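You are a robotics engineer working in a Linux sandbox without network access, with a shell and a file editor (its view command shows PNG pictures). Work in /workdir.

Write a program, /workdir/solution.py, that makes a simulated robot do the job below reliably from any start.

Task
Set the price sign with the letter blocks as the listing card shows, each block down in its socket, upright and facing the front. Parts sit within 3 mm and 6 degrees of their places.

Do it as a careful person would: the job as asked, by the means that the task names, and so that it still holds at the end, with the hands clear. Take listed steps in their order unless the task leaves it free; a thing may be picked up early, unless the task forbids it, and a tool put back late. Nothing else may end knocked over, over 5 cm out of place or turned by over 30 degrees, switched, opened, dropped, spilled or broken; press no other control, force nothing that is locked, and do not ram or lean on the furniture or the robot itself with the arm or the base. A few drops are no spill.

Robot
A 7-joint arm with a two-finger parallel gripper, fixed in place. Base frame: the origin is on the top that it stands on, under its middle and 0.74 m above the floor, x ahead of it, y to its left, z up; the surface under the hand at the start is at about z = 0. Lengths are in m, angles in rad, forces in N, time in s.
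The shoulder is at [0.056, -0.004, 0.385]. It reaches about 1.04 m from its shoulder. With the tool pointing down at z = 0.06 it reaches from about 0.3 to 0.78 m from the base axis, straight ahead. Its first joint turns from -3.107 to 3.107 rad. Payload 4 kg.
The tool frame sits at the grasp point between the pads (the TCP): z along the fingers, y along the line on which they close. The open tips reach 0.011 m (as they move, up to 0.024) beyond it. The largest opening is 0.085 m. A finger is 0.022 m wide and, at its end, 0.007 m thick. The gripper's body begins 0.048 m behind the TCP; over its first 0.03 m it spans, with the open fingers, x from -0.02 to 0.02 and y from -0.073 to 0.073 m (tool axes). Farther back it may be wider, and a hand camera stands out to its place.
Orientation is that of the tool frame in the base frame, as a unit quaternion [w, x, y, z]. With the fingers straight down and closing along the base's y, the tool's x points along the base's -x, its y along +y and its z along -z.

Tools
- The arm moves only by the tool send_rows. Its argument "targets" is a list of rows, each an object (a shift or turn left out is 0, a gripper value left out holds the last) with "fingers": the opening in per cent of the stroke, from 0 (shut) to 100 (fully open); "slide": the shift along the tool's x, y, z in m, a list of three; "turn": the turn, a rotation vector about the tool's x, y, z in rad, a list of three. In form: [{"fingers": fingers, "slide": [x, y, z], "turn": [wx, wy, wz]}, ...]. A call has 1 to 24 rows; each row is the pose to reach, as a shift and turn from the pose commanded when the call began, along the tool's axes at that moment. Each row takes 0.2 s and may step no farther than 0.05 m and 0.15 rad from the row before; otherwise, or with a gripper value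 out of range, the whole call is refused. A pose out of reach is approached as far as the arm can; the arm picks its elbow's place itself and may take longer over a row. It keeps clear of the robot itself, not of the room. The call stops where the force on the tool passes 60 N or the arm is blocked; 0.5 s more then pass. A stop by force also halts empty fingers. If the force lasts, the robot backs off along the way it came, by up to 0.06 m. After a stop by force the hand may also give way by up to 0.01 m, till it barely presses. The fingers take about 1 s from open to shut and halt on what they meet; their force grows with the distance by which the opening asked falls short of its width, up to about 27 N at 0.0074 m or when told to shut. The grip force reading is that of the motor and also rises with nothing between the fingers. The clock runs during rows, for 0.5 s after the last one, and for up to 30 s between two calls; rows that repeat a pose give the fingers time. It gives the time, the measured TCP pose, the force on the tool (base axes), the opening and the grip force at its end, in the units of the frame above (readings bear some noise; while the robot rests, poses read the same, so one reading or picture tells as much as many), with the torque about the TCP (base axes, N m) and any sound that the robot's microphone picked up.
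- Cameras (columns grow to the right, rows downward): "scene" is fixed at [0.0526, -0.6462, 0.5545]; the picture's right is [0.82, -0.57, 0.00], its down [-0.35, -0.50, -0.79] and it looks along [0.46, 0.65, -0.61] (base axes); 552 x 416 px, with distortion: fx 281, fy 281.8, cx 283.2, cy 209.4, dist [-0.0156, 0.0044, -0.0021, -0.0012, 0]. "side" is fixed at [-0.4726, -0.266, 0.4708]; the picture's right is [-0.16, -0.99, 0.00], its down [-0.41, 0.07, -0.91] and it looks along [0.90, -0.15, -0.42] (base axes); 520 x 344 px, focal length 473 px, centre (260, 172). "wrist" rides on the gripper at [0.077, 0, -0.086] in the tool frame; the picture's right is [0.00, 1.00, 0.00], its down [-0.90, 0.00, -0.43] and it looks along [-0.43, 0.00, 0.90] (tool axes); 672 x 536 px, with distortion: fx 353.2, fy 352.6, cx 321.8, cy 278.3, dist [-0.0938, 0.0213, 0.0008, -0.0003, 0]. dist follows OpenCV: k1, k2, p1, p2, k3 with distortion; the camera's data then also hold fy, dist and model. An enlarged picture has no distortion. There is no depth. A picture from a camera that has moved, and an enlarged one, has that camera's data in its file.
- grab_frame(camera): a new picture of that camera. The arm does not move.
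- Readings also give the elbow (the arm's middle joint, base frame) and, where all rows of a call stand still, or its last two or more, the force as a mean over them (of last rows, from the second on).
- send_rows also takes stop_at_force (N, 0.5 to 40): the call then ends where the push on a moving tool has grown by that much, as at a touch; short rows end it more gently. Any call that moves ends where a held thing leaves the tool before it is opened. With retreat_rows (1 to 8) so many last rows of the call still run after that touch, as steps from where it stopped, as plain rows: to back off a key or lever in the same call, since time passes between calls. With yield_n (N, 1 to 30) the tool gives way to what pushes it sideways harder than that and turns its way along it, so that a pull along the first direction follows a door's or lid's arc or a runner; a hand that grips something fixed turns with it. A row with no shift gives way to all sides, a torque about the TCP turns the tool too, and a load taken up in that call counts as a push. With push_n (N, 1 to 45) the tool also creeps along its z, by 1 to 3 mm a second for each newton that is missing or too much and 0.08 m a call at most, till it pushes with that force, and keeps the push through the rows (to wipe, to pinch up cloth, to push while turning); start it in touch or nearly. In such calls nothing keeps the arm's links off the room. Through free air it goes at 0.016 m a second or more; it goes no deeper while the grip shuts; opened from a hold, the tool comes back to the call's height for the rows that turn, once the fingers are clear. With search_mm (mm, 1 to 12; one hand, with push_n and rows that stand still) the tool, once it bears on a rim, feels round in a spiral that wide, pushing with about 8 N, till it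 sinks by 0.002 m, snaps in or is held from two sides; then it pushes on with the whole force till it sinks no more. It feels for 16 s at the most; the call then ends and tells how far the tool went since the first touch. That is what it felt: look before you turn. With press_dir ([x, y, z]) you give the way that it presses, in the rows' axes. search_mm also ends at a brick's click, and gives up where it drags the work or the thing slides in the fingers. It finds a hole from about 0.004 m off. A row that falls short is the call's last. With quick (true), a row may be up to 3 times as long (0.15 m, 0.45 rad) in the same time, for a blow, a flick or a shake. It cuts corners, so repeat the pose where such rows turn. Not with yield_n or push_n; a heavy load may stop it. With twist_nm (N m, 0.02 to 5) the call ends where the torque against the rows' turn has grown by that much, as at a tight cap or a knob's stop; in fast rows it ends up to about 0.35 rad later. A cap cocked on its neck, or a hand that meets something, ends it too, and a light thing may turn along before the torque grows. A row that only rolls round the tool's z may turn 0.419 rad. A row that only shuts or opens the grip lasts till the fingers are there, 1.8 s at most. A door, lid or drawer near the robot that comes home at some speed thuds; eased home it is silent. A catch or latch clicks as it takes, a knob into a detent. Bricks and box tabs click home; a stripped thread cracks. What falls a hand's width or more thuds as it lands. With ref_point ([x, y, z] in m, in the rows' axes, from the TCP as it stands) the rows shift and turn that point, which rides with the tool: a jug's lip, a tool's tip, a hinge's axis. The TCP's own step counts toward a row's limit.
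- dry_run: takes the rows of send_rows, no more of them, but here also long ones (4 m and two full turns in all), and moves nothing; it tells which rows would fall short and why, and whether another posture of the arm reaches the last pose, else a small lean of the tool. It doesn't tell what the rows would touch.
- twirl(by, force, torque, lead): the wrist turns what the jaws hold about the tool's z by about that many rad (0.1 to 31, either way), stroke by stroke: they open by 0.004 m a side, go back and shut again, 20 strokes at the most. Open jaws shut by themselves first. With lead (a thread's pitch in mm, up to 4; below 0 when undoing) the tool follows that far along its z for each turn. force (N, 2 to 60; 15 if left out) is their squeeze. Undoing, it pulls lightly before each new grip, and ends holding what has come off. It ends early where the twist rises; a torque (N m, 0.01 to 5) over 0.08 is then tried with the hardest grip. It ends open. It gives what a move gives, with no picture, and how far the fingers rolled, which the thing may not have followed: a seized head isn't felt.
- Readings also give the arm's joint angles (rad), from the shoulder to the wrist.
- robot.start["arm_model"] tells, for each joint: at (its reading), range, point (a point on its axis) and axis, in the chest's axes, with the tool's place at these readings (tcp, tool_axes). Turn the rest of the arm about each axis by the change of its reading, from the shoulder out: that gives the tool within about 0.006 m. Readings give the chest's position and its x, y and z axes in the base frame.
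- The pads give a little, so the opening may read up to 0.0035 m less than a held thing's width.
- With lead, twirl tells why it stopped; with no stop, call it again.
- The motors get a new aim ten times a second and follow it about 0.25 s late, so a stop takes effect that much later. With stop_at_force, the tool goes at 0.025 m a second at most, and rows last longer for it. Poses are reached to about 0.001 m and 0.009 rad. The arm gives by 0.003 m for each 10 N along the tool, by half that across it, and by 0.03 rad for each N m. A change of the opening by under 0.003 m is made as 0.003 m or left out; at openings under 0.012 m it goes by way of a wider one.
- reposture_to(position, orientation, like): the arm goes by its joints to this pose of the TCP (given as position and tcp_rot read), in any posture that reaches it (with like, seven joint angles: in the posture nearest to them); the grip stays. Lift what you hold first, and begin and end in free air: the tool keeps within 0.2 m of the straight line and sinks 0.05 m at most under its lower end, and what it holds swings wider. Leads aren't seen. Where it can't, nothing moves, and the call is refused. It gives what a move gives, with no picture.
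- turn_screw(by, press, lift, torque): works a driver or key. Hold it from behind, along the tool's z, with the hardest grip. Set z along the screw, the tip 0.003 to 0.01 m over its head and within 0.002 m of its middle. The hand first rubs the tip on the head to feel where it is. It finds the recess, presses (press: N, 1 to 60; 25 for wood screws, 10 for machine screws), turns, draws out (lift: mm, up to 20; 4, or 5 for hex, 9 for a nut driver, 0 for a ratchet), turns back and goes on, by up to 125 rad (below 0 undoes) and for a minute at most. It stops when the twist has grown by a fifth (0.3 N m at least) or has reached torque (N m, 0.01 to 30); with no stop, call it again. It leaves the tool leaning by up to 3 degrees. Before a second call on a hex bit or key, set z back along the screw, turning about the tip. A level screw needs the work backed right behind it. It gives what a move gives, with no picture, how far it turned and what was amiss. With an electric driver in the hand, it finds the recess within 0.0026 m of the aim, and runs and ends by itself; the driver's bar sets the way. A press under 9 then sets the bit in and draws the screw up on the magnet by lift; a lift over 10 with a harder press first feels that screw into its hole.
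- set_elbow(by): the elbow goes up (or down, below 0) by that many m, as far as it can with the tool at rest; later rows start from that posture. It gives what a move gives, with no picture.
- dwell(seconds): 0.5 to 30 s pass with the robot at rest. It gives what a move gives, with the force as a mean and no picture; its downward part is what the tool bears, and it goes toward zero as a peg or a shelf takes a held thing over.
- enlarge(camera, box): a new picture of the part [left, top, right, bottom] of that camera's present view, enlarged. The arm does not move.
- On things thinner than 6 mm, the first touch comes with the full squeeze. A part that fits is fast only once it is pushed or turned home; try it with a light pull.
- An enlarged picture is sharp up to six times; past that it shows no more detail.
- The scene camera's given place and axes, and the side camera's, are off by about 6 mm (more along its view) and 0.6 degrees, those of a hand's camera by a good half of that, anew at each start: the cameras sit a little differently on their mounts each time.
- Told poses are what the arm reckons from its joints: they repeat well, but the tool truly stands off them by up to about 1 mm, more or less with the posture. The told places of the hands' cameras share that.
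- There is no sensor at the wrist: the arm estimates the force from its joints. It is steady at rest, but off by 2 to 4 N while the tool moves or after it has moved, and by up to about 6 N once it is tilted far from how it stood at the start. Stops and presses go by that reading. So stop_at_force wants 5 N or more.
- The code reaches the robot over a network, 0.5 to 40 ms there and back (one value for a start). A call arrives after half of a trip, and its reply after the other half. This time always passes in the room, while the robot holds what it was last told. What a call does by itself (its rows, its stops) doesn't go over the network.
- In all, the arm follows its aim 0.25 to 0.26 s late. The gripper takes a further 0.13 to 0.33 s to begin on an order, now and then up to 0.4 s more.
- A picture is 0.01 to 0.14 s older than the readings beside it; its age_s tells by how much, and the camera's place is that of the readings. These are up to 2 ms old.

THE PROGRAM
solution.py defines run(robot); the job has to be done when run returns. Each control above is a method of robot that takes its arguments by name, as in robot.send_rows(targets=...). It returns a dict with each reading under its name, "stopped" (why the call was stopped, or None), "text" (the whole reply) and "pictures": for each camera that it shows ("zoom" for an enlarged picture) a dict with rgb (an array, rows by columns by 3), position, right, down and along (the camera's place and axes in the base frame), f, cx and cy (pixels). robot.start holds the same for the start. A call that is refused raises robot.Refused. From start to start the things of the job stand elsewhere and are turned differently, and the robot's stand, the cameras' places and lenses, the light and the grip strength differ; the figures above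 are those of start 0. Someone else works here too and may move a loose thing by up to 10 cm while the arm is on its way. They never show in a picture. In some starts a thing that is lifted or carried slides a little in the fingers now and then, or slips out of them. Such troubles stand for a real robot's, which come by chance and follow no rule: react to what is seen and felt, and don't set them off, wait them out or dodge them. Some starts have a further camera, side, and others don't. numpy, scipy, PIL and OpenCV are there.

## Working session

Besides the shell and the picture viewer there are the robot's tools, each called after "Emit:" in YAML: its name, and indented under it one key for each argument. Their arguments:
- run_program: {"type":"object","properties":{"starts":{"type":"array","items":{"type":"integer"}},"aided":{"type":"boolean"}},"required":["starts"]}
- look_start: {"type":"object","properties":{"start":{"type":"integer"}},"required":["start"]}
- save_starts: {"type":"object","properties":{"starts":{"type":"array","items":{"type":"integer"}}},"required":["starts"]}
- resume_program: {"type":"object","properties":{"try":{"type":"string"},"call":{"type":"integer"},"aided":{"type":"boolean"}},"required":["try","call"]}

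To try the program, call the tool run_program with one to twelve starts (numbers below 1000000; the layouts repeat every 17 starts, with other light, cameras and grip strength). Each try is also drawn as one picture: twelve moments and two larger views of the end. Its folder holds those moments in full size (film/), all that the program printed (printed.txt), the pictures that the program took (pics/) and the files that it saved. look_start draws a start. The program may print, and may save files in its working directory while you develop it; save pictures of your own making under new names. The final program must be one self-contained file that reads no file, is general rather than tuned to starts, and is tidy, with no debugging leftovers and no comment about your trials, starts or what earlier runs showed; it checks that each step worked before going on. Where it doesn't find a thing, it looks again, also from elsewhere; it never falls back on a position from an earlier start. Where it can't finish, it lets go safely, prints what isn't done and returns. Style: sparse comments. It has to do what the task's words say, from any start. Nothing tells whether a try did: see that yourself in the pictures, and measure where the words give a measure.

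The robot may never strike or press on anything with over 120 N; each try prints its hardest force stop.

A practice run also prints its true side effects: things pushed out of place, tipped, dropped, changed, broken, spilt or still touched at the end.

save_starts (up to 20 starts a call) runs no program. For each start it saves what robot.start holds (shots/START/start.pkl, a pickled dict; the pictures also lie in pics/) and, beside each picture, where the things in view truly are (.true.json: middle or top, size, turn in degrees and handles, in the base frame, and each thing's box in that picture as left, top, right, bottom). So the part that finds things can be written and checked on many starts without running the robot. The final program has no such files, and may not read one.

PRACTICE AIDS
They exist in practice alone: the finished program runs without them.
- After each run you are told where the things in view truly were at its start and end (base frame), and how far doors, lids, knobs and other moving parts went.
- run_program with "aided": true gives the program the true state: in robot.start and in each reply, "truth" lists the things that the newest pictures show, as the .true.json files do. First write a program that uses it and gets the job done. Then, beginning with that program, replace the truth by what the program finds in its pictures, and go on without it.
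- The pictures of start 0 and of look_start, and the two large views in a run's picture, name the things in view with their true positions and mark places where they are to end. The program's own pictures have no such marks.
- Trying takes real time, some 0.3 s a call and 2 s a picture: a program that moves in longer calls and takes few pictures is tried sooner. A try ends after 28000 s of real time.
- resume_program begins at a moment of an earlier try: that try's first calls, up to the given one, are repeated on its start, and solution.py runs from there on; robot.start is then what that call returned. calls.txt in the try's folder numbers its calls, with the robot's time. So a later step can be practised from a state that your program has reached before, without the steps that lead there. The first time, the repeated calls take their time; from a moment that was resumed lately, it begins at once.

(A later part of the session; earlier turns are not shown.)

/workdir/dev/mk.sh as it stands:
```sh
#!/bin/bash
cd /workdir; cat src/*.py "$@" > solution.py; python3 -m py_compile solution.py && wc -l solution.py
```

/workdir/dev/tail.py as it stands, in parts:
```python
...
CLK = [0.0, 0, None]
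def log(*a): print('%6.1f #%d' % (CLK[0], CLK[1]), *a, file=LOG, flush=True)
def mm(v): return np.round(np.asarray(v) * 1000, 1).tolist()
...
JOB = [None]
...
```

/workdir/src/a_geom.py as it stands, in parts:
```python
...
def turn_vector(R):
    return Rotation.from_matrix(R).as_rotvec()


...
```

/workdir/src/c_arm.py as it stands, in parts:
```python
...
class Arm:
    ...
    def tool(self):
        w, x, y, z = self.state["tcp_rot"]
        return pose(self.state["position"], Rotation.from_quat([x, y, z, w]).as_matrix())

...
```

Emit:
run_program:
  starts: [0,3,4,5,6,7]
  aided: true

```text
start 0: the program ran to its end; ended at 581 s after 403 calls; force stops 0; side effects: none; picture: runs/010_start0/film.png
truly, at the start (base frame, m): price sign base middle [0.308, -0.373, 0.022], turned -42.0 degrees; letter j block middle [0.166, -0.142, 0.027], turned -39.0 degrees; letter a block middle [0.469, -0.446, 0.027], turned -43.0 degrees; letter c block middle [0.557, -0.441, 0.027], turned -131.0 degrees; letter k block middle [0.253, -0.139, 0.027], turned -42.0 degrees; letter e block middle [0.078, -0.145, 0.027], turned -133.0 degrees; letter t block middle [0.474, -0.534, 0.027], turned -41.0 degrees; letter x block middle [0.562, -0.528, 0.027], turned -43.0 degrees; letter s block middle [0.163, -0.055, 0.027], turned -45.0 degrees; dollar sign block middle [0.168, -0.23, 0.027], turned -134.0 degrees; digit one block middle [0.603, -0.482, 0.027], turned -133.0 degrees; digit eight block middle [0.428, -0.493, 0.027], turned -43.0 degrees; letter d block middle [0.51, -0.4, 0.027], turned 47.0 degrees; digit three block middle [0.515, -0.487, 0.027], turned 51.0 degrees; letter r block middle [0.211, -0.185, 0.027], turned -135.0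 degrees; second block board middle [0.515, -0.487, 0.004], turned -42.0 degrees
truly, at the end (base frame, m): price sign base middle [0.308, -0.373, 0.022], turned -42.0 degrees; letter j block middle [0.276, -0.297, 0.051], turned -42.0 degrees; letter a block middle [0.298, -0.318, 0.051], turned -42.0 degrees; letter c block middle [0.32, -0.338, 0.051], turned -42.0 degrees; letter k block middle [0.342, -0.358, 0.051], turned -42.0 degrees; letter e block middle [0.273, -0.529, 0.019], turned 93.0 degrees; letter t block middle [0.387, -0.398, 0.051], turned -42.0 degrees; letter x block middle [0.23, -0.348, 0.029], turned -43.0 degrees; letter s block middle [0.252, -0.368, 0.029], turned -43.0 degrees; dollar sign block middle [0.296, -0.408, 0.029], turned -42.0 degrees; digit one block middle [0.318, -0.428, 0.029], turned -42.0 degrees; digit eight block middle [0.341, -0.448, 0.029], turned -42.0 degrees; letter d block middle [0.51, -0.4, 0.027], turned 47.0 degrees; letter r block middle [0.211, -0.185, 0.027], turned -135.0 degrees; digit three block middle [0.515, -0.487, 0.027], turned 51.0 degrees; second block board middle [0.515, -0.487, 0.004], turned -42.0 degrees
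Not done: back row, place 5.

start 3: the program ran to its end; ended at 368 s after 246 calls; force stops 0; side effects: none; picture: runs/010_start3/film.png
truly, at the start (base frame, m): price sign base middle [0.484, -0.02, 0.022], turned 9.0 degrees; letter j block middle [0.245, 0.023, 0.027], turned 4.0 degrees; letter a block middle [0.664, 0.02, 0.027], turned -2.0 degrees; letter c block middle [0.726, 0.081, 0.027], turned -90.0 degrees; letter k block middle [0.307, 0.085, 0.027], turned 1.0 degrees; letter e block middle [0.183, -0.039, 0.027], turned -90.0 degrees; letter t block middle [0.725, -0.043, 0.027], turned 0.0 degrees; letter x block middle [0.788, 0.019, 0.027], turned -2.0 degrees; letter s block middle [0.183, 0.085, 0.027], turned -2.0 degrees; dollar sign block middle [0.307, -0.039, 0.027], turned -91.0 degrees; digit one block middle [0.788, 0.081, 0.027], turned -92.0 degrees; digit eight block middle [0.663, -0.042, 0.027], turned -2.0 degrees; letter r block middle [0.307, 0.023, 0.027], turned -92.0 degrees; letter m block middle [0.245, -0.039, 0.027], turned -2.0 degrees; digit three block middle [0.726, 0.019, 0.027], turned 92.0 degrees; letter l block middle [0.787, -0.043, 0.027], turned -4.0 degrees
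truly, at the end (base frame, m): price sign base middle [0.484, -0.02, 0.022], turned 9.0 degrees; letter j block middle [0.405, 0.002, 0.051], turned 9.0 degrees; letter a block middle [0.435, 0.007, 0.051], turned 10.0 degrees; letter c block middle [0.464, 0.011, 0.051], turned 9.0 degrees; letter k block middle [0.494, 0.017, 0.051], turned 10.0 degrees; letter e block middle [0.523, 0.022, 0.051], turned 9.0 degrees; letter t block middle [0.553, 0.026, 0.051], turned 9.0 degrees; letter x block middle [0.416, -0.066, 0.029], turned 10.0 degrees; letter s block middle [0.446, -0.06, 0.029], turned 9.0 degrees; dollar sign block middle [0.505, -0.051, 0.029], turned 9.0 degrees; digit one block middle [0.535, -0.045, 0.029], turned 10.0 degrees; digit eight block middle [0.564, -0.04, 0.029], turned 9.0 degrees; letter r block middle [0.307, 0.023, 0.027], turned -92.0 degrees; letter d block middle [0.664, 0.082, 0.027], turned 88.0 degrees; letter m block middle [0.245, -0.039, 0.027], turned -2.0 degrees; digit three block middle [0.726, 0.019, 0.027], turned 92.0 degrees
Looking again: the arm stopped on its way (stopped in row 4: the held thing left the tool; the commanded pose is now the measured one).
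Looking again: the block is no longer where it was.
The sign is set as the card shows.

start 4: the program ran to its end; ended at 362 s after 236 calls; force stops 0; side effects: none; picture: runs/010_start4/film.png
truly, at the start (base frame, m): price sign base middle [0.474, -0.04, 0.022], turned 2.0 degrees; letter j block middle [0.233, 0.025, 0.027], turned 6.0 degrees; letter a block middle [0.66, 0.008, 0.027], turned 0.0 degrees; letter c block middle [0.72, 0.072, 0.027], turned -88.0 degrees; letter k block middle [0.293, 0.089, 0.027], turned 3.0 degrees; letter e block middle [0.174, -0.04, 0.027], turned -88.0 degrees; letter t block middle [0.724, -0.051, 0.027], turned 2.0 degrees; letter x block middle [0.784, 0.013, 0.027], turned 1.0 degrees; letter s block middle [0.169, 0.084, 0.027], turned 0.0 degrees; dollar sign block middle [0.298, -0.035, 0.027], turned -89.0 degrees; digit one block middle [0.782, 0.075, 0.027], turned -89.0 degrees; digit eight block middle [0.662, -0.054, 0.027], turned 0.0 degrees; letter d block middle [0.658, 0.07, 0.027], turned 90.0 degrees; digit three block middle [0.722, 0.011, 0.027], turned 94.0 degrees; second block board middle [0.722, 0.011, 0.004], turned 2.0 degrees; listing card middle [0.456, 0.301, 0.133], turned -8.0 degrees
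truly, at the end (base frame, m): price sign base middle [0.474, -0.04, 0.022], turned 2.0 degrees; letter j block middle [0.398, -0.009, 0.051], turned 2.0 degrees; letter a block middle [0.428, -0.007, 0.051], turned 2.0 degrees; letter c block middle [0.458, -0.007, 0.051], turned 2.0 degrees; letter k block middle [0.488, -0.005, 0.051], turned 2.0 degrees; letter e block middle [0.518, -0.005, 0.051], turned 2.0 degrees; letter t block middle [0.547, -0.003, 0.051], turned 2.0 degrees; letter x block middle [0.4, -0.077, 0.029], turned 2.0 degrees; letter s block middle [0.43, -0.075, 0.029], turned 2.0 degrees; dollar sign block middle [0.49, -0.073, 0.029], turned 2.0 degrees; digit one block middle [0.519, -0.072, 0.029], turned 2.0 degrees; digit eight block middle [0.549, -0.071, 0.029], turned 2.0 degrees; letter r block middle [0.295, 0.027, 0.027], turned -89.0 degrees; letter d block middle [0.658, 0.07, 0.027], turned 90.0 degrees; letter m block middle [0.236, -0.037, 0.027], turned 0.0 degrees; digit three block middle [0.722, 0.011, 0.027], turned 94.0 degrees
The sign is set as the card shows.

start 5: the program ran to its end; ended at 369 s after 237 calls; force stops 0; side effects: none; picture: runs/010_start5/film.png
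truly, at the start (base frame, m): price sign base middle [0.473, 0.005, 0.022], turned 6.0 degrees; letter j block middle [0.234, 0.023, 0.027], turned 1.0 degrees; letter a block middle [0.662, 0.025, 0.027], turned -2.0 degrees; letter c block middle [0.725, 0.087, 0.027], turned -90.0 degrees; letter k block middle [0.299, 0.082, 0.027], turned -1.0 degrees; letter e block middle [0.17, -0.037, 0.027], turned -93.0 degrees; letter t block middle [0.724, -0.037, 0.027], turned 0.0 degrees; letter x block middle [0.786, 0.024, 0.027], turned -2.0 degrees; letter s block middle [0.175, 0.087, 0.027], turned -4.0 degrees; dollar sign block middle [0.294, -0.042, 0.027], turned -94.0 degrees; digit one block middle [0.787, 0.086, 0.027], turned -92.0 degrees; digit eight block middle [0.662, -0.037, 0.027], turned -2.0 degrees; digit three block middle [0.724, 0.025, 0.027], turned 92.0 degrees; letter d block middle [0.663, 0.087, 0.027], turned 88.0 degrees; second block board middle [0.724, 0.025, 0.004], turned 0.0 degrees; letter r block middle [0.296, 0.02, 0.027], turned -94.0 degrees
truly, at the end (base frame, m): price sign base middle [0.472, 0.004, 0.022], turned 6.0 degrees; letter j block middle [0.394, 0.03, 0.051], turned 6.0 degrees; letter a block middle [0.424, 0.033, 0.051], turned 6.0 degrees; letter c block middle [0.454, 0.036, 0.051], turned 6.0 degrees; letter k block middle [0.484, 0.039, 0.051], turned 6.0 degrees; letter e block middle [0.513, 0.042, 0.051], turned 6.0 degrees; letter t block middle [0.543, 0.045, 0.051], turned 6.0 degrees; letter x block middle [0.401, -0.037, 0.029], turned 6.0 degrees; letter s block middle [0.431, -0.034, 0.029], turned 6.0 degrees; dollar sign block middle [0.491, -0.029, 0.029], turned 6.0 degrees;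 digit one block middle [0.52, -0.026, 0.029], turned 6.0 degrees; digit eight block middle [0.55, -0.023, 0.029], turned 6.0 degrees; letter r block middle [0.296, 0.02, 0.027], turned -94.0 degrees; letter d block middle [0.663, 0.087, 0.027], turned 88.0 degrees; letter m block middle [0.232, -0.039, 0.027], turned -5.0 degrees; digit three block middle [0.724, 0.025, 0.027], turned 92.0 degrees
The sign is set as the card shows.

start 6: the program ran to its end; ended at 364 s after 240 calls; force stops 0; side effects: none; picture: runs/010_start6/film.png
truly, at the start (base frame, m): price sign base middle [0.48, 0.022, 0.022], turned 0.0 degrees; letter j block middle [0.241, 0.031, 0.027], turned 5.0 degrees; letter a block middle [0.662, 0.004, 0.027], turned 4.0 degrees; letter c block middle [0.718, 0.072, 0.027], turned -84.0 degrees; letter k block middle [0.302, 0.094, 0.027], turned 2.0 degrees; letter e block middle [0.18, -0.032, 0.027], turned -90.0 degrees; letter t block middle [0.73, -0.051, 0.027], turned 6.0 degrees; letter x block middle [0.786, 0.016, 0.027], turned 4.0 degrees; letter s block middle [0.178, 0.092, 0.027], turned -1.0 degrees; dollar sign block middle [0.304, -0.03, 0.027], turned -90.0 degrees; digit one block middle [0.78, 0.078, 0.027], turned -86.0 degrees; digit eight block middle [0.668, -0.057, 0.027], turned 4.0 degrees; listing card middle [0.47, 0.297, 0.133], turned 1.0 degrees; letter r block middle [0.303, 0.032, 0.027], turned -91.0 degrees; letter d block middle [0.656, 0.066, 0.027], turned 94.0 degrees; digit five block middle [0.24, 0.093, 0.027], turned -2.0 degrees
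truly, at the end (base frame, m): price sign base middle [0.48, 0.021, 0.022], turned 0.0 degrees; letter j block middle [0.405, 0.055, 0.051], turned 0.0 degrees; letter a block middle [0.435, 0.055, 0.051], turned 1.0 degrees; letter c block middle [0.465, 0.055, 0.051], turned 1.0 degrees; letter k block middle [0.495, 0.055, 0.051], turned 0.0 degrees; letter e block middle [0.525, 0.055, 0.051], turned 0.0 degrees; letter t block middle [0.555, 0.055, 0.051], turned 0.0 degrees; letter x block middle [0.406, -0.014, 0.029], turned 0.0 degrees; letter s block middle [0.435, -0.012, 0.029], turned 0.0 degrees; dollar sign block middle [0.495, -0.012, 0.029], turned 0.0 degrees; digit one block middle [0.526, -0.013, 0.029], turned 0.0 degrees; digit eight block middle [0.556, -0.013, 0.029], turned 0.0 degrees; letter r block middle [0.303, 0.032, 0.027], turned -91.0 degrees; letter d block middle [0.656, 0.066, 0.027], turned 94.0 degrees; letter m block middle [0.242, -0.031, 0.027], turned -1.0 degrees; digit three block middle [0.724, 0.01, 0.027], turned 98.0 degrees
Looking again: the block is not between the fingers.
Looking again: the block is no longer where it was.
The sign is set as the card shows.

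start 7: the program ran to its end; ended at 343 s after 233 calls; force stops 0; side effects: none; picture: runs/010_start7/film.png
truly, at the start (base frame, m): price sign base middle [0.472, -0.01, 0.022], turned -9.0 degrees; letter j block middle [0.231, 0.007, 0.027], turned 8.0 degrees; letter a block middle [0.668, 0.021, 0.027], turned 2.0 degrees; letter c block middle [0.726, 0.086, 0.027], turned -87.0 degrees; letter k block middle [0.288, 0.074, 0.027], turned 6.0 degrees; letter e block middle [0.174, -0.06, 0.027], turned -86.0 degrees; letter t block middle [0.733, -0.037, 0.027], turned 3.0 degrees; letter x block middle [0.792, 0.028, 0.027], turned 2.0 degrees; letter s block middle [0.165, 0.064, 0.027], turned 3.0 degrees; dollar sign block middle [0.298, -0.05, 0.027], turned -87.0 degrees; digit one block middle [0.788, 0.09, 0.027], turned -88.0 degrees; digit eight block middle [0.671, -0.041, 0.027], turned 1.0 degrees; listing card middle [0.595, 0.304, 0.133], turned 1.0 degrees; letter d block middle [0.664, 0.083, 0.027], turned 91.0 degrees; letter r block middle [0.293, 0.012, 0.027], turned -87.0 degrees; digit five block middle [0.226, 0.069, 0.027], turned 2.0 degrees
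truly, at the end (base frame, m): price sign base middle [0.472, -0.011, 0.022], turned -9.0 degrees; letter j block middle [0.404, 0.034, 0.051], turned -8.0 degrees; letter a block middle [0.433, 0.029, 0.051], turned -8.0 degrees; letter c block middle [0.462, 0.026, 0.051], turned -7.0 degrees; letter k block middle [0.492, 0.021, 0.051], turned -8.0 degrees; letter e block middle [0.522, 0.017, 0.051], turned -8.0 degrees; letter t block middle [0.552, 0.012, 0.051], turned -9.0 degrees; letter x block middle [0.393, -0.033, 0.029], turned -8.0 degrees; letter s block middle [0.423, -0.038, 0.029], turned -8.0 degrees; dollar sign block middle [0.483, -0.047, 0.029], turned -9.0 degrees; digit one block middle [0.512, -0.051, 0.029], turned -9.0 degrees; digit eight block middle [0.541, -0.055, 0.029], turned -9.0 degrees; letter r block middle [0.293, 0.012, 0.027], turned -87.0 degrees; letter m block middle [0.236, -0.055, 0.027], turned 2.0 degrees; letter d block middle [0.664, 0.083, 0.027], turned 91.0 degrees; first block board middle [0.231, 0.007, 0.004], turned 4.0 degrees
The sign is set as the card shows.
```

```bash
cd /workdir; cut -c1-230 runs/010_start0/log.txt | grep -v -e 'hold d' -e ' pre ' | tail -n 90
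```

```text
  22.7 #13 find_sign -> ([308.7, -374.4, 0.0], np.float64(-42.6), [1.8, -1.6, 8.0])
  30.3 #23 observe [169.8, -145.7, 48.0] gone [] new $~(169,-231,27)1.00 S(164,-56,27)0.99 K(254,-141,27)1.00 ?~(211,-186,27)0.68 E(79,-145,27)1.00 J(167,-143,27)1.00 ?~(209,-98,27)0.88 ?~(124,-188,27)0.70
  35.5 #26 observe [515.3, -491.2, 48.0] gone [] new ?~(516,-488,27)0.78 A(470,-447,27)1.00 X~(563,-530,27)1.00 ?~(521,-576,27)0.58 8~(429,-493,27)1.00 C(558,-442,27)1.00 T(475,-534,27)1.00 1(604,-484,27)0.99 ?~(512,-401,27)0.72
  35.5 #26 examine ('X', [562.6, -530.0, 27.0])
  49.1 #33 examine -> ('X', np.True_)
  49.1 #33 examine ('$', [168.5, -230.6, 27.0])
  59.2 #37 examine -> ('$', np.True_)
  59.2 #37 examine ('8', [428.6, -492.9, 27.0])
  72.7 #44 examine -> ('8', np.True_)
  72.7 #45 pick 1 direct c0.71 tilt 8>8 roll -1>111 w24
  98.7 #59 STOP 5: touch F [-1.1, 0.9, 1.5] [318.8, -431.6, 67.7]
 101.8 #60 PUSH None [319.5, -432.3, 67.4] [-2.1, 2.1, 7.6]
 107.6 #61 STOP 3: it sank and bears again, or is held from two sides F [-2.0, -0.2, 0.8] [316.9, -430.3, 55.5]
 107.6 #61 PUSH 4 [316.9, -430.3, 55.5] [-2.0, -0.2, 0.8]
 107.6 #61 release off [-1.0, -1.2, -0.2]
 110.4 #65 pick J direct c1.01 tilt 15>15 roll 9>9 w24
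 116.0 #67 observe [166.6, -143.0, 27.0] gone [] new ?~(122,-101,27)0.69
 125.8 #74   sign True [-1.2, 0.1, -0.0] -0.5
 132.1 #78 STOP 9: touch F [-2.8, -0.2, 0.6] [279.1, -300.9, 76.5]
 132.1 #78 release off [-0.0, 0.6, 0.4]
 134.9 #82 pick S direct c1.82 tilt 30>30 roll -8>14 w24
 156.4 #95 STOP 9: touch F [-1.1, 1.9, -0.8] [258.6, -374.6, 54.1]
 156.4 #95 release off [0.3, 0.3, 0.7]
 159.3 #99 pick X direct c0.68 tilt 8>8 roll 3>24 w24
 181.5 #112 STOP 8: touch F [-1.7, -0.9, 1.1] [229.0, -347.3, 54.1]
 181.5 #112 release off [0.6, 0.4, -0.2]
 184.3 #116 pick $ direct c0.80 tilt 8>7 roll -63>16 w24
 207.9 #129 STOP 9: touch F [-1.4, -0.1, 1.4] [298.3, -411.2, 55.9]
 207.9 #129 release off [-0.6, -0.3, -0.2]
 210.9 #133 pick 8 direct c0.34 tilt 0>0 roll 9>15 w24
 230.2 #146 STOP 9: touch F [-0.1, -1.5, 1.2] [341.2, -449.7, 55.3]
 230.2 #146 release off [-0.1, 0.2, 0.4]
 233.0 #150 pick K direct c0.33 tilt 7>7 roll -5>8 w24
 252.2 #163 STOP 9: touch F [-2.8, -0.7, 1.8] [343.9, -359.5, 76.6]
 252.2 #163 release off [-0.2, 0.3, 0.1]
 255.1 #167 pick A direct c0.00 tilt 0>0 roll 5>10 w24
 273.7 #180 STOP 9: touch F [-0.9, -0.9, 2.0] [298.8, -319.1, 76.8]
 273.7 #180 release off [0.1, -0.1, -0.1]
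 276.5 #184 pick C direct c0.25 tilt 0>0 roll -90>10 w24
 297.2 #198 STOP 5: touch F [-2.9, -1.3, 2.1] [320.4, -339.5, 89.1]
 300.3 #199 PUSH None [320.8, -338.6, 80.9] [-2.2, -0.8, 1.7]
 300.3 #199 release off [-0.3, 0.4, 2.5]
 303.6 #203 pick T direct c0.00 tilt 0>0 roll 10>8 w24
 322.5 #216 STOP 9: touch F [-0.4, -1.1, 0.7] [387.4, -399.6, 76.8]
 322.5 #216 release off [0.4, -0.2, 0.7]
 328.1 #222 free_spot -> [213.8, -475.8, -0.0]
 328.1 #223 pick E STAGE c3.02 tilt 53>52 roll 13>-75 w24
 351.9 #235 STOP 6: touch F [-1.2, -0.3, 1.6] [194.8, -476.8, 44.7]
 351.9 #235 release off [0.4, 0.0, 0.9]
 362.3 #241 free_spot -> [134.8, -443.3, -0.0]
 362.3 #242 pick E STAGE c0.01 tilt 0>0 roll -17>-7 w24
 379.3 #253 STOP 6: touch F [-1.4, 0.6, 1.1] [134.4, -442.6, 38.0]
 379.3 #253 release off [-0.9, -0.1, -0.2]
 387.2 #259 free_spot -> [222.7, -525.0, -0.0]
 387.2 #260 pick E STAGE c0.01 tilt 0>0 roll -8>-15 w24
 403.8 #271 STOP 6: touch F [-1.5, -0.9, -0.1] [224.2, -524.3, 45.4]
 403.8 #271 release off [0.5, 1.3, 0.3]
 411.9 #277 free_spot -> [155.2, -421.3, -0.0]
 411.9 #278 pick E STAGE c0.01 tilt 0>0 roll -15>-11 w24
 428.5 #289 STOP 6: touch F [-2.2, -0.2, -0.4] [154.3, -420.7, 44.8]
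 428.5 #289 release off [-1.3, 0.2, -0.4]
 436.1 #295 free_spot -> [193.4, -497.8, -0.0]
 436.1 #296 pick E STAGE c0.01 tilt 0>0 roll -11>-13 w24
 452.1 #307 STOP 6: touch F [-1.4, 0.5, 2.8] [193.6, -498.7, 38.3]
 452.1 #307 release off [0.5, -0.4, -0.1]
 460.3 #313 free_spot -> [272.5, -530.2, -0.0]
 460.3 #314 pick E STAGE c0.02 tilt 0>0 roll -14>-20 w24
 476.4 #325 STOP 6: touch F [-1.4, -1.3, 0.6] [272.5, -531.3, 38.3]
 476.4 #325 release off [-0.1, 0.0, -0.4]
 484.7 #331 free_spot -> [193.4, -497.8, -0.0]
 484.7 #332 pick E STAGE c0.02 tilt 0>0 roll -20>-13 w24
 501.2 #343 STOP 6: touch F [-0.1, 0.4, 0.3] [193.4, -498.1, 45.3]
 501.2 #343 release off [-0.5, 0.3, -0.8]
 509.2 #349 free_spot -> [272.5, -530.2, -0.0]
 509.2 #350 pick E STAGE c0.02 tilt 0>0 roll -14>-20 w24
 525.7 #361 STOP 6: touch F [-2.2, 1.1, 3.8] [272.5, -532.2, 45.3]
 525.7 #361 release off [0.8, -0.8, 0.1]
 533.8 #367 free_spot -> [193.4, -497.8, -0.0]
 533.8 #368 pick E STAGE c0.02 tilt 0>0 roll -21>-13 w24
 550.1 #379 STOP 5: touch F [0.4, 2.9, 0.7] [193.6, -497.0, 44.9]
 550.1 #379 release off [-0.5, 0.7, -0.4]
 558.4 #385 free_spot -> [272.5, -530.2, -0.0]
 558.4 #386 pick E STAGE c0.02 tilt 0>0 roll -13>-20 w24
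 574.5 #397 STOP 7: touch F [-1.5, 0.8, 0.9] [273.3, -530.6, 45.5]
 574.5 #397 release off [0.6, 0.3, 0.3]
 577.4 #400 inspect 
 580.8 #403 END real 572
```

```bash
cd /workdir && for s in 3 6; do echo == $s; cut -c1-230 runs/010_start$s/log.txt | grep -v -e 'hold d' -e ' pre ' -e 'release off' -e 'STOP [89]: touch'| head -n 60; done
```

```text
== 3
   3.0 #2 JOINTS [0.293, 0.356, 0.492, 1.642, -0.176, 1.187, -2.902]
  24.6 #13 find_sign -> ([484.1, -19.6, -0.0], np.float64(9.3), [2.7, -1.2, -6.4])
  32.2 #23 observe [247.1, 20.9, 48.0] gone [] new ?~(308,23,27)0.63 S$~(308,-39,27)0.99 K(308,85,27)0.98 ?~(184,23,27)0.64 E(184,-39,27)0.97 S(183,85,27)0.98 ?~(245,85,27)0.76 J(246,23,27)0.99 ?~(246,-39,27)0.69
  37.2 #26 observe [724.1, 17.9, 48.0] gone [] new ?~(726,19,27)0.75 T(726,-43,27)0.99 8~(664,-42,27)0.99 ?~(788,-43,27)0.53 X(788,19,27)0.99 A(664,20,27)1.00 1(789,81,27)0.95 ?~(665,82,27)0.69 C(727,81,27)1.00
  37.2 #26 examine ('S$', [307.5, -39.2, 27.0])
  43.3 #29 examine -> ('S$', np.True_)
  43.3 #29 examine ('8', [663.9, -42.1, 27.0])
  49.2 #32 examine -> ('8', np.True_)
  49.2 #33 pick 1 direct c0.70 tilt 7>7 roll -7>110 w24
  65.0 #41 STOP 4: the held thing left the tool F [-0.3, 1.9, 1.4] [737.7, 57.8, 130.6]
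  65.0 #41 STUCK step the arm stopped on its way (stopped in row 4: the held thing left the tool; the commanded pose is now the measured one)
  66.3 #42 search 1
  68.0 #45 observe [737.7, 57.8, 48.0] gone [] new 1(777,77,27)0.97
  68.0 #45 search -> True
  68.0 #46 pick E direct c1.69 tilt 30>30 roll 9>76 w24
  96.7 #64 pick 1 direct c0.70 tilt 8>8 roll 1>110 w24
 121.3 #77 STOP 5: touch F [-1.0, 2.4, 1.8] [535.1, -47.7, 67.3]
 124.4 #78 PUSH None [535.0, -47.0, 56.2] [-5.9, 2.7, 10.7]
 127.6 #82 pick J direct c0.66 tilt 15>15 roll -3>7 w24
 153.0 #99 pick S direct c1.70 tilt 23>22 roll -21>14 w24
 157.8 #101 observe [183.4, 85.1, 27.0] gone [('S', [183.4, 85.1, 27.0])] new S$~(212,77,27)1.00
 157.8 #101 STUCK step the block is no longer where it was
 157.8 #101 examine ('S$', [212.2, 77.2, 27.0])
 163.5 #104 examine -> ('S$', np.True_)
 163.5 #105 pick S$ direct c1.55 tilt 23>22 roll -16>14 w24
 189.6 #122 pick X direct c0.68 tilt 7>8 roll -3>22 w24
 211.8 #135 STOP 5: touch F [-2.1, 1.3, 0.4] [413.6, -65.7, 65.3]
 214.9 #136 PUSH None [414.0, -65.8, 54.5] [-4.1, 0.5, 10.7]
 218.2 #140 pick S$ direct c1.43 tilt 15>15 roll -64>13 w24
 246.8 #157 pick 8 direct c0.34 tilt 0>0 roll 2>14 w24
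 269.0 #174 pick A direct c0.00 tilt 0>0 roll -4>9 w24
 290.8 #191 pick C direct c0.29 tilt 0>0 roll -97>8 w24
 312.1 #204 STOP 5: touch F [-2.9, 1.0, 0.1] [465.0, 11.7, 87.3]
 315.2 #205 PUSH None [465.1, 11.8, 76.6] [-4.2, 1.2, 7.8]
 318.5 #209 pick K direct c0.35 tilt 8>7 roll -15>7 w24
 340.0 #226 pick T direct c0.00 tilt 0>0 roll 3>6 w24
 357.6 #239 STOP 5: touch F [-0.4, 0.5, 1.7] [553.7, 26.7, 87.7]
 360.8 #240 PUSH None [553.6, 26.4, 76.5] [-3.8, -0.2, 9.1]
 363.8 #243 inspect 
 368.2 #246 END real 389
== 6
  23.7 #13 find_sign -> ([479.8, 21.4, -0.0], np.float64(0.4), [2.5, 1.4, -4.5])
  31.3 #23 observe [721.6, 8.9, 48.0] gone [] new A(662,4,27)1.00 ?~(791,-45,27)0.58 C(717,72,27)1.00 X~(785,16,27)1.00 1(779,78,27)0.99 ?~(723,10,27)0.77 T(729,-51,27)1.00 ?~(656,66,27)0.71 8~(668,-57,27)1.00
  36.6 #26 observe [241.3, 28.9, 48.0] gone [] new J(241,31,27)1.00 ?~(179,30,27)0.63 E(179,-32,27)1.00 K(302,93,27)1.00 $~(303,-31,27)1.00 ?~(303,32,27)0.67 S(178,92,27)1.00 ?~(242,-31,27)0.71 ?~(240,90,27)0.82
  36.6 #26 examine ('X', [784.9, 16.4, 27.0])
  43.5 #29 examine -> ('X', np.True_)
  43.5 #29 examine ('$', [303.5, -30.6, 27.0])
  50.2 #32 examine -> ('$', np.True_)
  50.2 #32 examine ('8', [667.7, -57.3, 27.0])
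  57.2 #35 examine -> ('8', np.True_)
  57.2 #36 pick 1 direct c0.62 tilt 8>8 roll -2>97 w24
  70.1 #42 STUCK step the block is not between the fingers
  72.0 #44 pick 1 direct c0.62 tilt 7>8 roll -2>97 w24
  75.2 #46 observe [779.6, 77.9, 27.0] gone [('1', [779.6, 77.9, 27.0])] new 1(750,69,27)1.00
  75.2 #46 STUCK step the block is no longer where it was
  75.2 #47 pick 1 direct c0.26 tilt 0>0 roll -1>92 w24
 101.8 #64 pick E direct c1.64 tilt 30>30 roll 7>65 w24
 126.0 #77 STOP 5: touch F [1.6, 0.1, 3.5] [525.1, 68.5, 91.2]
 129.1 #78 PUSH None [525.7, 68.2, 91.2] [1.8, 0.6, 9.0]
 134.0 #79 STOP 3: it sank and bears again, or is held from two sides F [1.3, 1.6, 2.2] [525.6, 65.6, 79.4]
 134.0 #79 PUSH 4 [525.6, 65.6, 79.4] [1.3, 1.6, 2.2]
 136.8 #83 pick J direct c0.82 tilt 15>15 roll -4>-7 w24
 143.7 #85 observe [240.8, 30.9, 27.0] gone [('?', [240.1, 89.7, 27.0])] new ?~(240,93,27)0.88
 162.8 #100 pick S direct c1.74 tilt 23>23 roll -22>2 w24
 188.0 #117 pick X direct c0.66 tilt 7>7 roll 2>3 w24
 210.5 #130 STOP 5: touch F [0.4, 1.6, -0.2] [403.2, -13.2, 65.5]
 213.6 #131 PUSH None [403.4, -13.5, 54.7] [-1.4, 0.4, 10.5]
 216.9 #135 pick $ direct c1.65 tilt 15>15 roll -67>2 w24
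 245.1 #152 pick 8 direct c0.34 tilt 0>0 roll 10>2 w24
 267.4 #169 pick C direct c0.21 tilt 0>0 roll -0>83 w24
 290.1 #186 pick A direct c0.00 tilt 0>0 roll 4>-8 w24
 313.2 #203 pick K direct c0.35 tilt 8>8 roll -16>-6 w24
 334.5 #220 pick T direct c0.00 tilt 0>0 roll 10>-6 w24
 352.6 #233 STOP 5: touch F [0.1, 1.9, -0.1] [555.5, 55.1, 88.6]
 355.7 #234 PUSH None [555.5, 55.2, 78.1] [0.2, 1.7, 8.5]
 359.0 #237 inspect 
 363.5 #240 END real 373
```

```bash
cd /workdir && for s in 4 5 7; do echo == $s; cut -c1-200 runs/010_start$s/log.txt | grep -v -e 'hold d' -e ' pre ' -e 'release off' -e 'STOP [89]: touch' -e examine -e ' pick '| head -n 60; done
```

```text
== 4
  23.5 #13 find_sign -> ([473.9, -39.4, -0.0], np.float64(2.1), [-0.6, 0.4, 4.1])
  31.1 #23 observe [721.8, 8.8, 48.0] gone [] new ?~(722,11,27)0.76 C(720,73,27)1.00 ?~(787,-49,27)0.56 T(724,-51,27)1.00 8~(662,-53,27)1.00 1(782,74,27)0.96 A(660,9,27)1.00 X~(785,12,27)1.00 ?~(658,7
  36.4 #26 observe [236.7, 24.0, 48.0] gone [] new ?~(172,22,27)0.61 $~(298,-35,27)1.00 ?~(232,86,27)0.87 S(170,84,27)0.99 E(174,-39,27)1.00 ?~(296,27,27)0.68 J(234,24,27)0.98 K(294,88,27)0.99 ?~(236,
  91.2 #54 STOP 5: touch F [-1.3, 1.2, 0.6] [521.9, -72.7, 69.0]
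  94.3 #55 PUSH None [522.1, -72.7, 68.9] [-3.0, 0.4, 8.6]
 100.5 #56 STOP 3: it sank and bears again, or is held from two sides F [-0.1, 1.3, 1.1] [518.9, -72.3, 56.4]
 100.5 #56 PUSH 4 [518.9, -72.3, 56.4] [-0.1, 1.3, 1.1]
 127.4 #73 STOP 5: touch F [-1.4, 1.5, 0.7] [517.4, 6.0, 89.5]
 130.5 #74 PUSH None [517.6, 5.6, 78.5] [-3.7, 1.4, 8.8]
 155.3 #91 STOP 5: touch F [-0.3, 1.1, -2.1] [404.3, -8.4, 86.3]
 158.4 #92 PUSH None [404.5, -8.2, 75.6] [-2.8, 0.0, 8.8]
 183.6 #109 STOP 5: touch F [-1.4, -0.5, -1.9] [439.1, -74.3, 64.2]
 186.8 #110 PUSH None [439.4, -74.4, 52.9] [-1.6, 1.2, 9.3]
 329.3 #212 STOP 4: touch F [-0.4, 1.0, 1.0] [490.7, -4.7, 88.0]
 332.4 #213 PUSH None [490.4, -5.0, 77.3] [-2.8, 1.5, 9.0]
 357.1 #233 inspect 
 361.6 #236 END real 370
== 5
  23.9 #13 find_sign -> ([473.3, 5.3, 0.0], np.float64(5.2), [1.6, -2.2, 2.0])
  31.4 #23 observe [236.2, 22.9, 48.0] gone [] new J(235,23,27)0.99 ?~(173,26,27)0.63 E(170,-36,27)0.99 $~(293,-42,27)1.00 S(176,88,27)0.99 K(300,81,27)1.00 ?~(232,-39,27)0.71 ?~(297,20,27)0.67 ?~(238
  36.7 #26 observe [723.8, 23.3, 48.0] gone [] new ?~(725,25,27)0.77 C(725,87,27)1.00 ?~(786,-38,27)0.57 X~(787,24,27)1.00 1(787,86,27)0.99 T(724,-37,27)1.00 A(662,26,27)1.00 8~(662,-36,27)1.00 ?~(663
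  91.2 #54 STOP 5: touch F [-1.6, -0.6, 0.1] [523.6, -24.7, 69.4]
  94.3 #55 PUSH None [524.1, -24.7, 69.4] [-3.8, -0.6, 8.9]
  99.8 #56 STOP 3: it sank and bears again, or is held from two sides F [-0.7, -0.5, 1.3] [519.5, -24.4, 57.7]
  99.8 #56 PUSH 4 [519.5, -24.4, 57.7] [-0.7, -0.5, 1.3]
 127.9 #74 STOP 5: touch F [-2.3, 0.4, -0.2] [514.2, 55.1, 91.5]
 131.0 #75 PUSH None [514.1, 55.1, 91.4] [-3.4, -0.2, 8.5]
 135.4 #76 STOP 3: it sank and bears again, or is held from two sides F [-1.8, 0.6, -0.6] [512.8, 53.7, 79.3]
 135.4 #76 PUSH 4 [512.8, 53.7, 79.3] [-1.8, 0.6, -0.6]
 308.4 #195 STOP 5: touch F [-2.1, 0.1, 1.5] [425.6, 35.3, 88.3]
 311.6 #196 PUSH None [425.3, 35.1, 88.1] [-3.9, 0.0, 3.4]
 319.4 #197 STOP 3: it sank and bears again, or is held from two sides F [-2.5, -1.0, 0.9] [424.3, 32.8, 77.6]
 319.4 #197 PUSH 4 [424.3, 32.8, 77.6] [-2.5, -1.0, 0.9]
 322.2 #200   sign True [-0.6, -1.6, -0.0] 4.7
 364.7 #234 inspect 
 369.3 #237   sign True [0.9, -0.9, -0.0] -4.6
 369.3 #237 END real 377
== 7
   3.3 #2 JOINTS [-0.473, 0.389, -0.6, 1.635, 0.23, 1.189, 2.965]
  24.3 #13 find_sign -> ([472.0, -10.4, -0.0], np.float64(-8.0), [-1.4, 0.4, 8.8])
  32.1 #23 observe [231.9, 2.5, 48.0] gone [] new J(231,7,27)0.99 S$~(298,-49,27)1.00 S(163,63,27)0.99 K(287,75,27)0.99 E(175,-60,27)1.00 ?~(225,69,27)0.86 ?~(236,-54,27)0.71 ?~(169,2,27)0.62 ?~(292,1
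  37.4 #26 observe [726.9, 25.9, 48.0] gone [] new ?~(730,25,27)0.76 T(734,-37,27)1.00 A(668,20,27)1.00 X~(791,29,27)1.00 ?~(796,-33,27)0.58 C(726,86,27)1.00 ?~(664,82,27)0.71 1(787,90,27)0.97 8~(672,
 127.8 #80   sign True [0.2, 1.6, -0.0] -2.5
 158.6 #102 STOP 5: touch F [-0.4, -1.4, 0.1] [430.8, -37.4, 64.6]
 161.8 #103 PUSH None [430.9, -38.2, 53.8] [-4.7, -1.7, 8.9]
 186.9 #120 STOP 5: touch F [-0.7, 0.0, -1.0] [391.9, -32.0, 64.9]
 190.0 #121 PUSH None [391.2, -32.5, 54.3] [0.1, 2.1, 7.5]
 216.2 #138 STOP 5: touch F [0.7, -0.2, 0.7] [487.1, -47.1, 66.0]
 219.4 #139 PUSH None [487.0, -47.2, 55.2] [0.0, 2.0, 8.5]
 244.5 #159   sign True [0.1, -1.2, -0.0] 10.8
 257.9 #169   sign True [1.7, 1.5, -0.0] -2.7
 310.2 #209 STOP 5: touch F [-0.1, -1.0, 0.5] [494.7, 21.2, 87.4]
 313.4 #210 PUSH None [494.3, 20.9, 76.6] [-1.8, -1.7, 8.1]
 338.1 #230 inspect 
 342.5 #233 END real 355
```

```bash
cd /workdir && for s in 4 5 0; do echo == $s; cut -c1-200 runs/010_start$s/log.txt | grep -e 'hold d' -e ' pre ' -e 'release off' -e ' pick ' -e PUSH | head -n 27 | sed 's/np.float64//g'; done
```

```text
== 4
  67.5 #41 pick 1 direct c0.67 tilt 8>7 roll -6>106 w24
  77.8 #46   pre [-3.1, 0.6, 27.8] true [-2.6, 0.3, 27.9] up [137.6, 2.7, -990.5]
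  84.8 #50   hold d [-0.1, 0.4, -0.0] rot [-0.1, 0.0, 4.3]  ('err', [0.2, 0.2, 0.5], 1, 'true', [-3.3, 0.2, 27.3])
  88.1 #52   hold d [0.0, -0.5, 0.0] rot [-0.5, 0.0, 5.2]  ('err', [-0.0, -0.2, 0.3], 0, 'true', [-3.1, 0.2, 27.5])
  94.3 #55 PUSH None [522.1, -72.7, 68.9] [-3.0, 0.4, 8.6]
 100.5 #56 PUSH 4 [518.9, -72.3, 56.4] [-0.1, 1.3, 1.1]
 100.5 #56 release off [-1.0, -0.2, -0.6]
 103.4 #60 pick E direct c1.67 tilt 30>30 roll 9>72 w24
 114.0 #65   pre [4.7, 0.5, 29.1] true [5.4, 1.0, 28.7] up [-496.9, -0.5, -867.8]
 121.9 #69   hold d [0.0, 0.2, -0.6] rot [-1.2, -0.0, 1.8]  ('err', [-0.4, -0.2, -0.3], 1, 'true', [5.2, 0.4, 28.8])
 124.3 #71   hold d [-0.0, -0.2, -0.3] rot [0.9, -0.0, -2.7]  ('err', [0.1, -0.1, -1.1], 0, 'true', [4.6, 0.1, 29.3])
 130.5 #74 PUSH None [517.6, 5.6, 78.5] [-3.7, 1.4, 8.8]
 130.5 #74 release off [0.7, -0.4, 0.7]
 133.8 #78 pick J direct c1.04 tilt 22>22 roll -1>2 w24
 144.5 #83   pre [3.0, -0.1, 25.4] true [3.1, -0.6, 25.4] up [-386.8, 0.7, -922.2]
 149.7 #87   hold d [0.0, 0.1, 0.1] rot [-0.4, 0.0, 6.4]  ('err', [-0.6, -0.2, 0.1], 0, 'true', [3.6, 0.4, 25.4])
 152.2 #89   hold d [-0.1, -0.3, 0.1] rot [0.7, 0.0, 0.8]  ('err', [-1.3, 0.2, 0.2], 0, 'true', [4.2, -0.4, 25.4])
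 158.4 #92 PUSH None [404.5, -8.2, 75.6] [-2.8, 0.0, 8.8]
 158.4 #92 release off [-0.4, -0.2, -0.1]
 162.1 #96 pick S direct c1.82 tilt 30>30 roll -18>9 w24
 170.9 #101   pre [4.7, -0.1, 24.5] true [4.2, 0.3, 24.8] up [-498.6, 0.4, -866.8]
 177.3 #105   hold d [0.2, -0.3, 0.6] rot [0.4, -0.0, 3.5]  ('err', [0.7, 0.3, -0.5], 0, 'true', [4.2, -0.6, 25.5])
 180.6 #107   hold d [-0.1, 0.3, -0.1] rot [1.6, 0.0, 3.3]  ('err', [0.4, -0.5, -0.2], 0, 'true', [4.4, 0.5, 25.2])
 186.8 #110 PUSH None [439.4, -74.4, 52.9] [-1.6, 1.2, 9.3]
 186.8 #110 release off [1.3, 0.4, -0.1]
 190.0 #114 pick X direct c0.67 tilt 8>8 roll -1>16 w24
 198.6 #119   pre [-0.9, 0.1, 25.7] true [-0.7, -0.1, 25.7] up [131.7, -1.3, -991.3]
== 5
  67.3 #41 pick 1 direct c0.66 tilt 8>8 roll -10>103 w24
  77.6 #46   pre [-2.4, 2.6, 28.0] true [-2.0, 2.9, 28.1] up [131.7, -2.1, -991.3]
  84.8 #50   hold d [0.0, -0.5, 0.0] rot [-1.1, -0.0, 1.2]  ('err', [0.7, -0.2, -0.7], 1, 'true', [-3.1, -0.2, 28.8])
  88.0 #52   hold d [0.0, 0.2, 0.1] rot [1.9, 0.0, -2.0]  ('err', [0.0, -0.7, -0.3], 1, 'true', [-2.4, 0.4, 28.4])
  94.3 #55 PUSH None [524.1, -24.7, 69.4] [-3.8, -0.6, 8.9]
  99.8 #56 PUSH 4 [519.5, -24.4, 57.7] [-0.7, -0.5, 1.3]
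  99.8 #56 release off [-1.3, 0.7, 0.4]
 102.7 #60 pick E direct c1.66 tilt 30>30 roll 5>70 w24
 113.8 #65   pre [4.8, 0.1, 30.2] true [6.2, 1.1, 29.4] up [-503.9, 5.0, -863.7]
 122.3 #70   hold d [0.0, -0.4, 0.1] rot [1.6, 0.1, 2.7]  ('err', [-1.6, -0.8, 1.2], 0, 'true', [6.3, 0.4, 29.2])
 124.8 #72   hold d [-0.0, 0.2, -0.2] rot [2.0, 0.0, -2.5]  ('err', [-1.8, -0.8, 0.8], 1, 'true', [6.5, 0.5, 29.4])
 131.0 #75 PUSH None [514.1, 55.1, 91.4] [-3.4, -0.2, 8.5]
 135.4 #76 PUSH 4 [512.8, 53.7, 79.3] [-1.8, 0.6, -0.6]
 135.4 #76 release off [-0.9, -1.4, -0.1]
 138.3 #80 pick J direct c1.02 tilt 15>15 roll -4>-1 w24
 149.4 #85   pre [2.4, 1.0, 25.6] true [2.1, 0.8, 25.7] up [-259.9, 2.1, -965.6]
 155.1 #89   hold d [-0.1, -0.2, -0.3] rot [0.9, -0.0, 2.7]  ('err', [0.4, 0.1, -0.1], 0, 'true', [1.9, -0.3, 25.5])
 157.5 #91   hold d [-0.1, -0.2, -0.0] rot [-0.3, -0.0, 1.9]  ('err', [-0.6, -0.7, -0.5], 0, 'true', [2.9, 0.2, 25.8])
 161.2 #93 release off [0.5, -0.1, 0.4]
 164.1 #97 pick S direct c1.83 tilt 30>30 roll -20>7 w24
 172.8 #102   pre [5.1, 0.9, 23.5] true [4.8, 1.4, 23.7] up [-500.6, 4.0, -865.7]
 179.0 #106   hold d [-0.1, -0.3, -0.0] rot [2.4, -0.0, 2.1]  ('err', [0.2, -0.4, -0.6], 0, 'true', [4.9, 0.2, 24.1])
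 182.2 #108   hold d [0.1, -0.0, 0.3] rot [1.0, 0.0, 2.5]  ('err', [-0.1, 0.1, 0.1], 0, 'true', [5.2, -0.4, 23.8])
 186.3 #110 release off [0.0, 0.3, 0.0]
 189.3 #114 pick X direct c0.67 tilt 8>8 roll -5>13 w24
 198.1 #119   pre [-1.0, -0.4, 25.2] true [-1.2, -0.1, 25.2] up [125.8, 3.3, -992.0]
 204.8 #123   hold d [-0.1, -0.1, -0.7] rot [-0.2, -0.0, 10.1]  ('err', [0.8, -0.1, -0.2], 0, 'true', [-1.9, -0.0, 24.8])
== 0
  72.7 #45 pick 1 direct c0.71 tilt 8>8 roll -1>111 w24
  85.3 #51   pre [-2.8, 1.0, 27.0] true [-3.6, 0.1, 26.9] up [133.3, 1.2, -991.1]
  92.5 #55   hold d [0.0, 0.4, -0.1] rot [1.9, -0.0, 7.0]  ('err', [-1.2, 0.6, 0.2], 0, 'true', [-1.5, -0.2, 26.6])
  95.7 #57   hold d [0.0, -0.3, -0.3] rot [0.4, -0.0, 4.3]  ('err', [-0.5, 0.7, -0.6], 0, 'true', [-2.2, -0.6, 27.1])
 101.8 #60 PUSH None [319.5, -432.3, 67.4] [-2.1, 2.1, 7.6]
 107.6 #61 PUSH 4 [316.9, -430.3, 55.5] [-2.0, -0.2, 0.8]
 107.6 #61 release off [-1.0, -1.2, -0.2]
 110.4 #65 pick J direct c1.01 tilt 15>15 roll 9>9 w24
 120.2 #70   pre [2.5, 0.1, 25.3] true [1.8, -0.9, 25.5] up [-252.8, -0.2, -967.5]
 125.8 #74   hold d [0.0, -0.0, 0.1] rot [-0.7, -0.0, 4.5]  ('err', [0.8, 0.1, -1.0], 0, 'true', [1.7, -0.1, 26.3])
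 128.2 #76   hold d [-0.0, 0.2, -0.1] rot [-1.1, 0.0, -0.3]  ('err', [0.9, 0.8, -0.9], 0, 'true', [1.6, -0.7, 26.2])
 132.1 #78 release off [-0.0, 0.6, 0.4]
 134.9 #82 pick S direct c1.82 tilt 30>30 roll -8>14 w24
 142.9 #87   pre [4.9, 0.0, 25.9] true [4.6, 0.0, 26.1] up [-501.2, 3.1, -865.4]
 149.3 #91   hold d [-0.0, 0.3, -0.2] rot [3.9, 0.1, 1.0]  ('err', [0.6, 0.8, -0.3], 1, 'true', [4.4, -0.5, 26.1])
 152.5 #93   hold d [-0.0, -0.3, -0.4] rot [3.4, 0.0, 0.4]  ('err', [0.6, 0.7, -1.6], 0, 'true', [4.3, -0.7, 26.9])
 156.4 #95 release off [0.3, 0.3, 0.7]
 159.3 #99 pick X direct c0.68 tilt 8>8 roll 3>24 w24
 167.6 #104   pre [-1.4, 0.2, 25.4] true [-2.5, -1.1, 25.3] up [129.7, 2.4, -991.6]
 174.4 #108   hold d [-0.1, 0.3, 0.4] rot [-0.6, 0.0, 7.0]  ('err', [0.5, 0.2, 0.2], 0, 'true', [-2.0, 0.1, 25.6])
 177.7 #110   hold d [-0.1, 0.0, -0.5] rot [-0.4, 0.0, -0.3]  ('err', [0.2, 1.1, 0.2], 0, 'true', [-1.7, -0.7, 25.1])
 181.5 #112 release off [0.6, 0.4, -0.2]
 184.3 #116 pick $ direct c0.80 tilt 8>7 roll -63>16 w24
 193.8 #121   pre [0.3, 0.2, 26.5] true [0.6, 0.9, 26.4] up [-128.7, 2.6, -991.7]
 200.8 #125   hold d [0.0, 0.1, 0.8] rot [0.8, -0.0, 8.2]  ('err', [0.8, 0.4, 0.1], 0, 'true', [-0.5, -0.3, 27.1])
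 204.0 #127   hold d [-0.0, -0.1, 0.1] rot [0.7, 0.0, 1.0]  ('err', [0.2, 0.6, 0.1], 0, 'true', [0.1, -0.5, 27.2])
 207.9 #129 release off [-0.6, -0.3, -0.2]
```

```bash
cd /workdir && ls runs/010_start5 | head -30; sed -n 48,58p runs/010_start5/calls.txt | cut -c1-600; sed -n 48,58p runs/010_start4/calls.txt | cut -c1-600
```

```text
023_obs.pkl
026_obs.pkl
237_obs.pkl
calls.txt
film
film.png
log.txt
pics
printed.txt
solution.py
48 80.9 s send_rows
49 84.8 s send_rows
50 84.8 s enlarge
51 88.0 s send_rows
52 88.1 s enlarge
53 89.7 s send_rows
54 91.2 s send_rows
55 94.3 s send_rows
56 99.8 s send_rows
57 101.0 s send_rows
58 102.7 s send_rows
48 81.1 s send_rows
49 84.8 s send_rows
50 84.9 s enlarge
51 88.1 s send_rows
52 88.1 s enlarge
53 89.7 s send_rows
54 91.2 s send_rows
55 94.3 s send_rows
56 100.5 s send_rows
57 101.7 s send_rows
58 103.4 s send_rows
```

```bash
cd /workdir && cat > dev/tail_track.py <<'EOF'

_fo = Arm.follow
def follow(self, poses, opening=None, **o):
    r = _fo(self, poses, opening, **o)
    if JOB[0].held is not None: log('    off', mm((self.tool - poses[-1])[:3, 3]), 'rot', mm(turn_vector(self.tool[:3, :3] @ poses[-1][:3, :3].T)), 'at', mm(self.tool[:3, 3]), len(poses), list(o), np.round(self.state['joint angles'], 3).tolist())
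    if CLK[0] > 165: raise KeyboardInterrupt
    return r
Arm.follow = follow
_run2 = run
def run(robot):
    try: _run2(robot)
    except KeyboardInterrupt: pass
EOF
dev/mk.sh dev/tail.py dev/tail_track.py
```

```text
1724 solution.py
```

Emit:
run_program:
  starts: [5]
  aided: true

```text
start 5: the program ran to its end; ended at 167 s after 93 calls; force stops 0; side effects: sign block j is still touched; picture: runs/011_start5/film.png
truly, at the start (base frame, m): price sign base middle [0.473, 0.005, 0.022], turned 6.0 degrees; letter j block middle [0.234, 0.023, 0.027], turned 1.0 degrees; letter a block middle [0.662, 0.025, 0.027], turned -2.0 degrees; letter c block middle [0.725, 0.087, 0.027], turned -90.0 degrees; letter k block middle [0.299, 0.082, 0.027], turned -1.0 degrees; letter e block middle [0.17, -0.037, 0.027], turned -93.0 degrees; letter t block middle [0.724, -0.037, 0.027], turned 0.0 degrees; letter x block middle [0.786, 0.024, 0.027], turned -2.0 degrees; letter s block middle [0.175, 0.087, 0.027], turned -4.0 degrees; dollar sign block middle [0.294, -0.042, 0.027], turned -94.0 degrees; digit one block middle [0.787, 0.086, 0.027], turned -92.0 degrees; digit eight block middle [0.662, -0.037, 0.027], turned -2.0 degrees; digit three block middle [0.724, 0.025, 0.027], turned 92.0 degrees; letter d block middle [0.663, 0.087, 0.027], turned 88.0 degrees; second block board middle [0.724, 0.025, 0.004], turned 0.0 degrees; letter r block middle [0.296, 0.02, 0.027], turned -94.0 degrees
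truly, at the end (base frame, m): price sign base middle [0.473, 0.005, 0.022], turned 5.0 degrees; letter j block middle [0.395, 0.032, 0.051], turned 6.0 degrees; letter a block middle [0.662, 0.025, 0.027], turned -2.0 degrees; letter c block middle [0.725, 0.087, 0.027], turned -90.0 degrees; letter k block middle [0.299, 0.082, 0.027], turned -1.0 degrees; letter e block middle [0.514, 0.043, 0.051], turned 6.0 degrees; letter t block middle [0.724, -0.037, 0.027], turned 0.0 degrees; letter x block middle [0.786, 0.024, 0.027], turned -2.0 degrees; letter s block middle [0.175, 0.087, 0.027], turned -4.0 degrees; dollar sign block middle [0.294, -0.042, 0.027], turned -94.0 degrees; digit one block middle [0.52, -0.025, 0.029], turned 5.0 degrees; digit eight block middle [0.662, -0.037, 0.027], turned -2.0 degrees; letter r block middle [0.296, 0.02, 0.027], turned -94.0 degrees; digit five block middle [0.237, 0.085, 0.027], turned -5.0 degrees; first block board middle [0.234, 0.023, 0.004], turned -3.0 degrees; letter m block middle [0.232, -0.039, 0.027], turned -5.0 degrees
```

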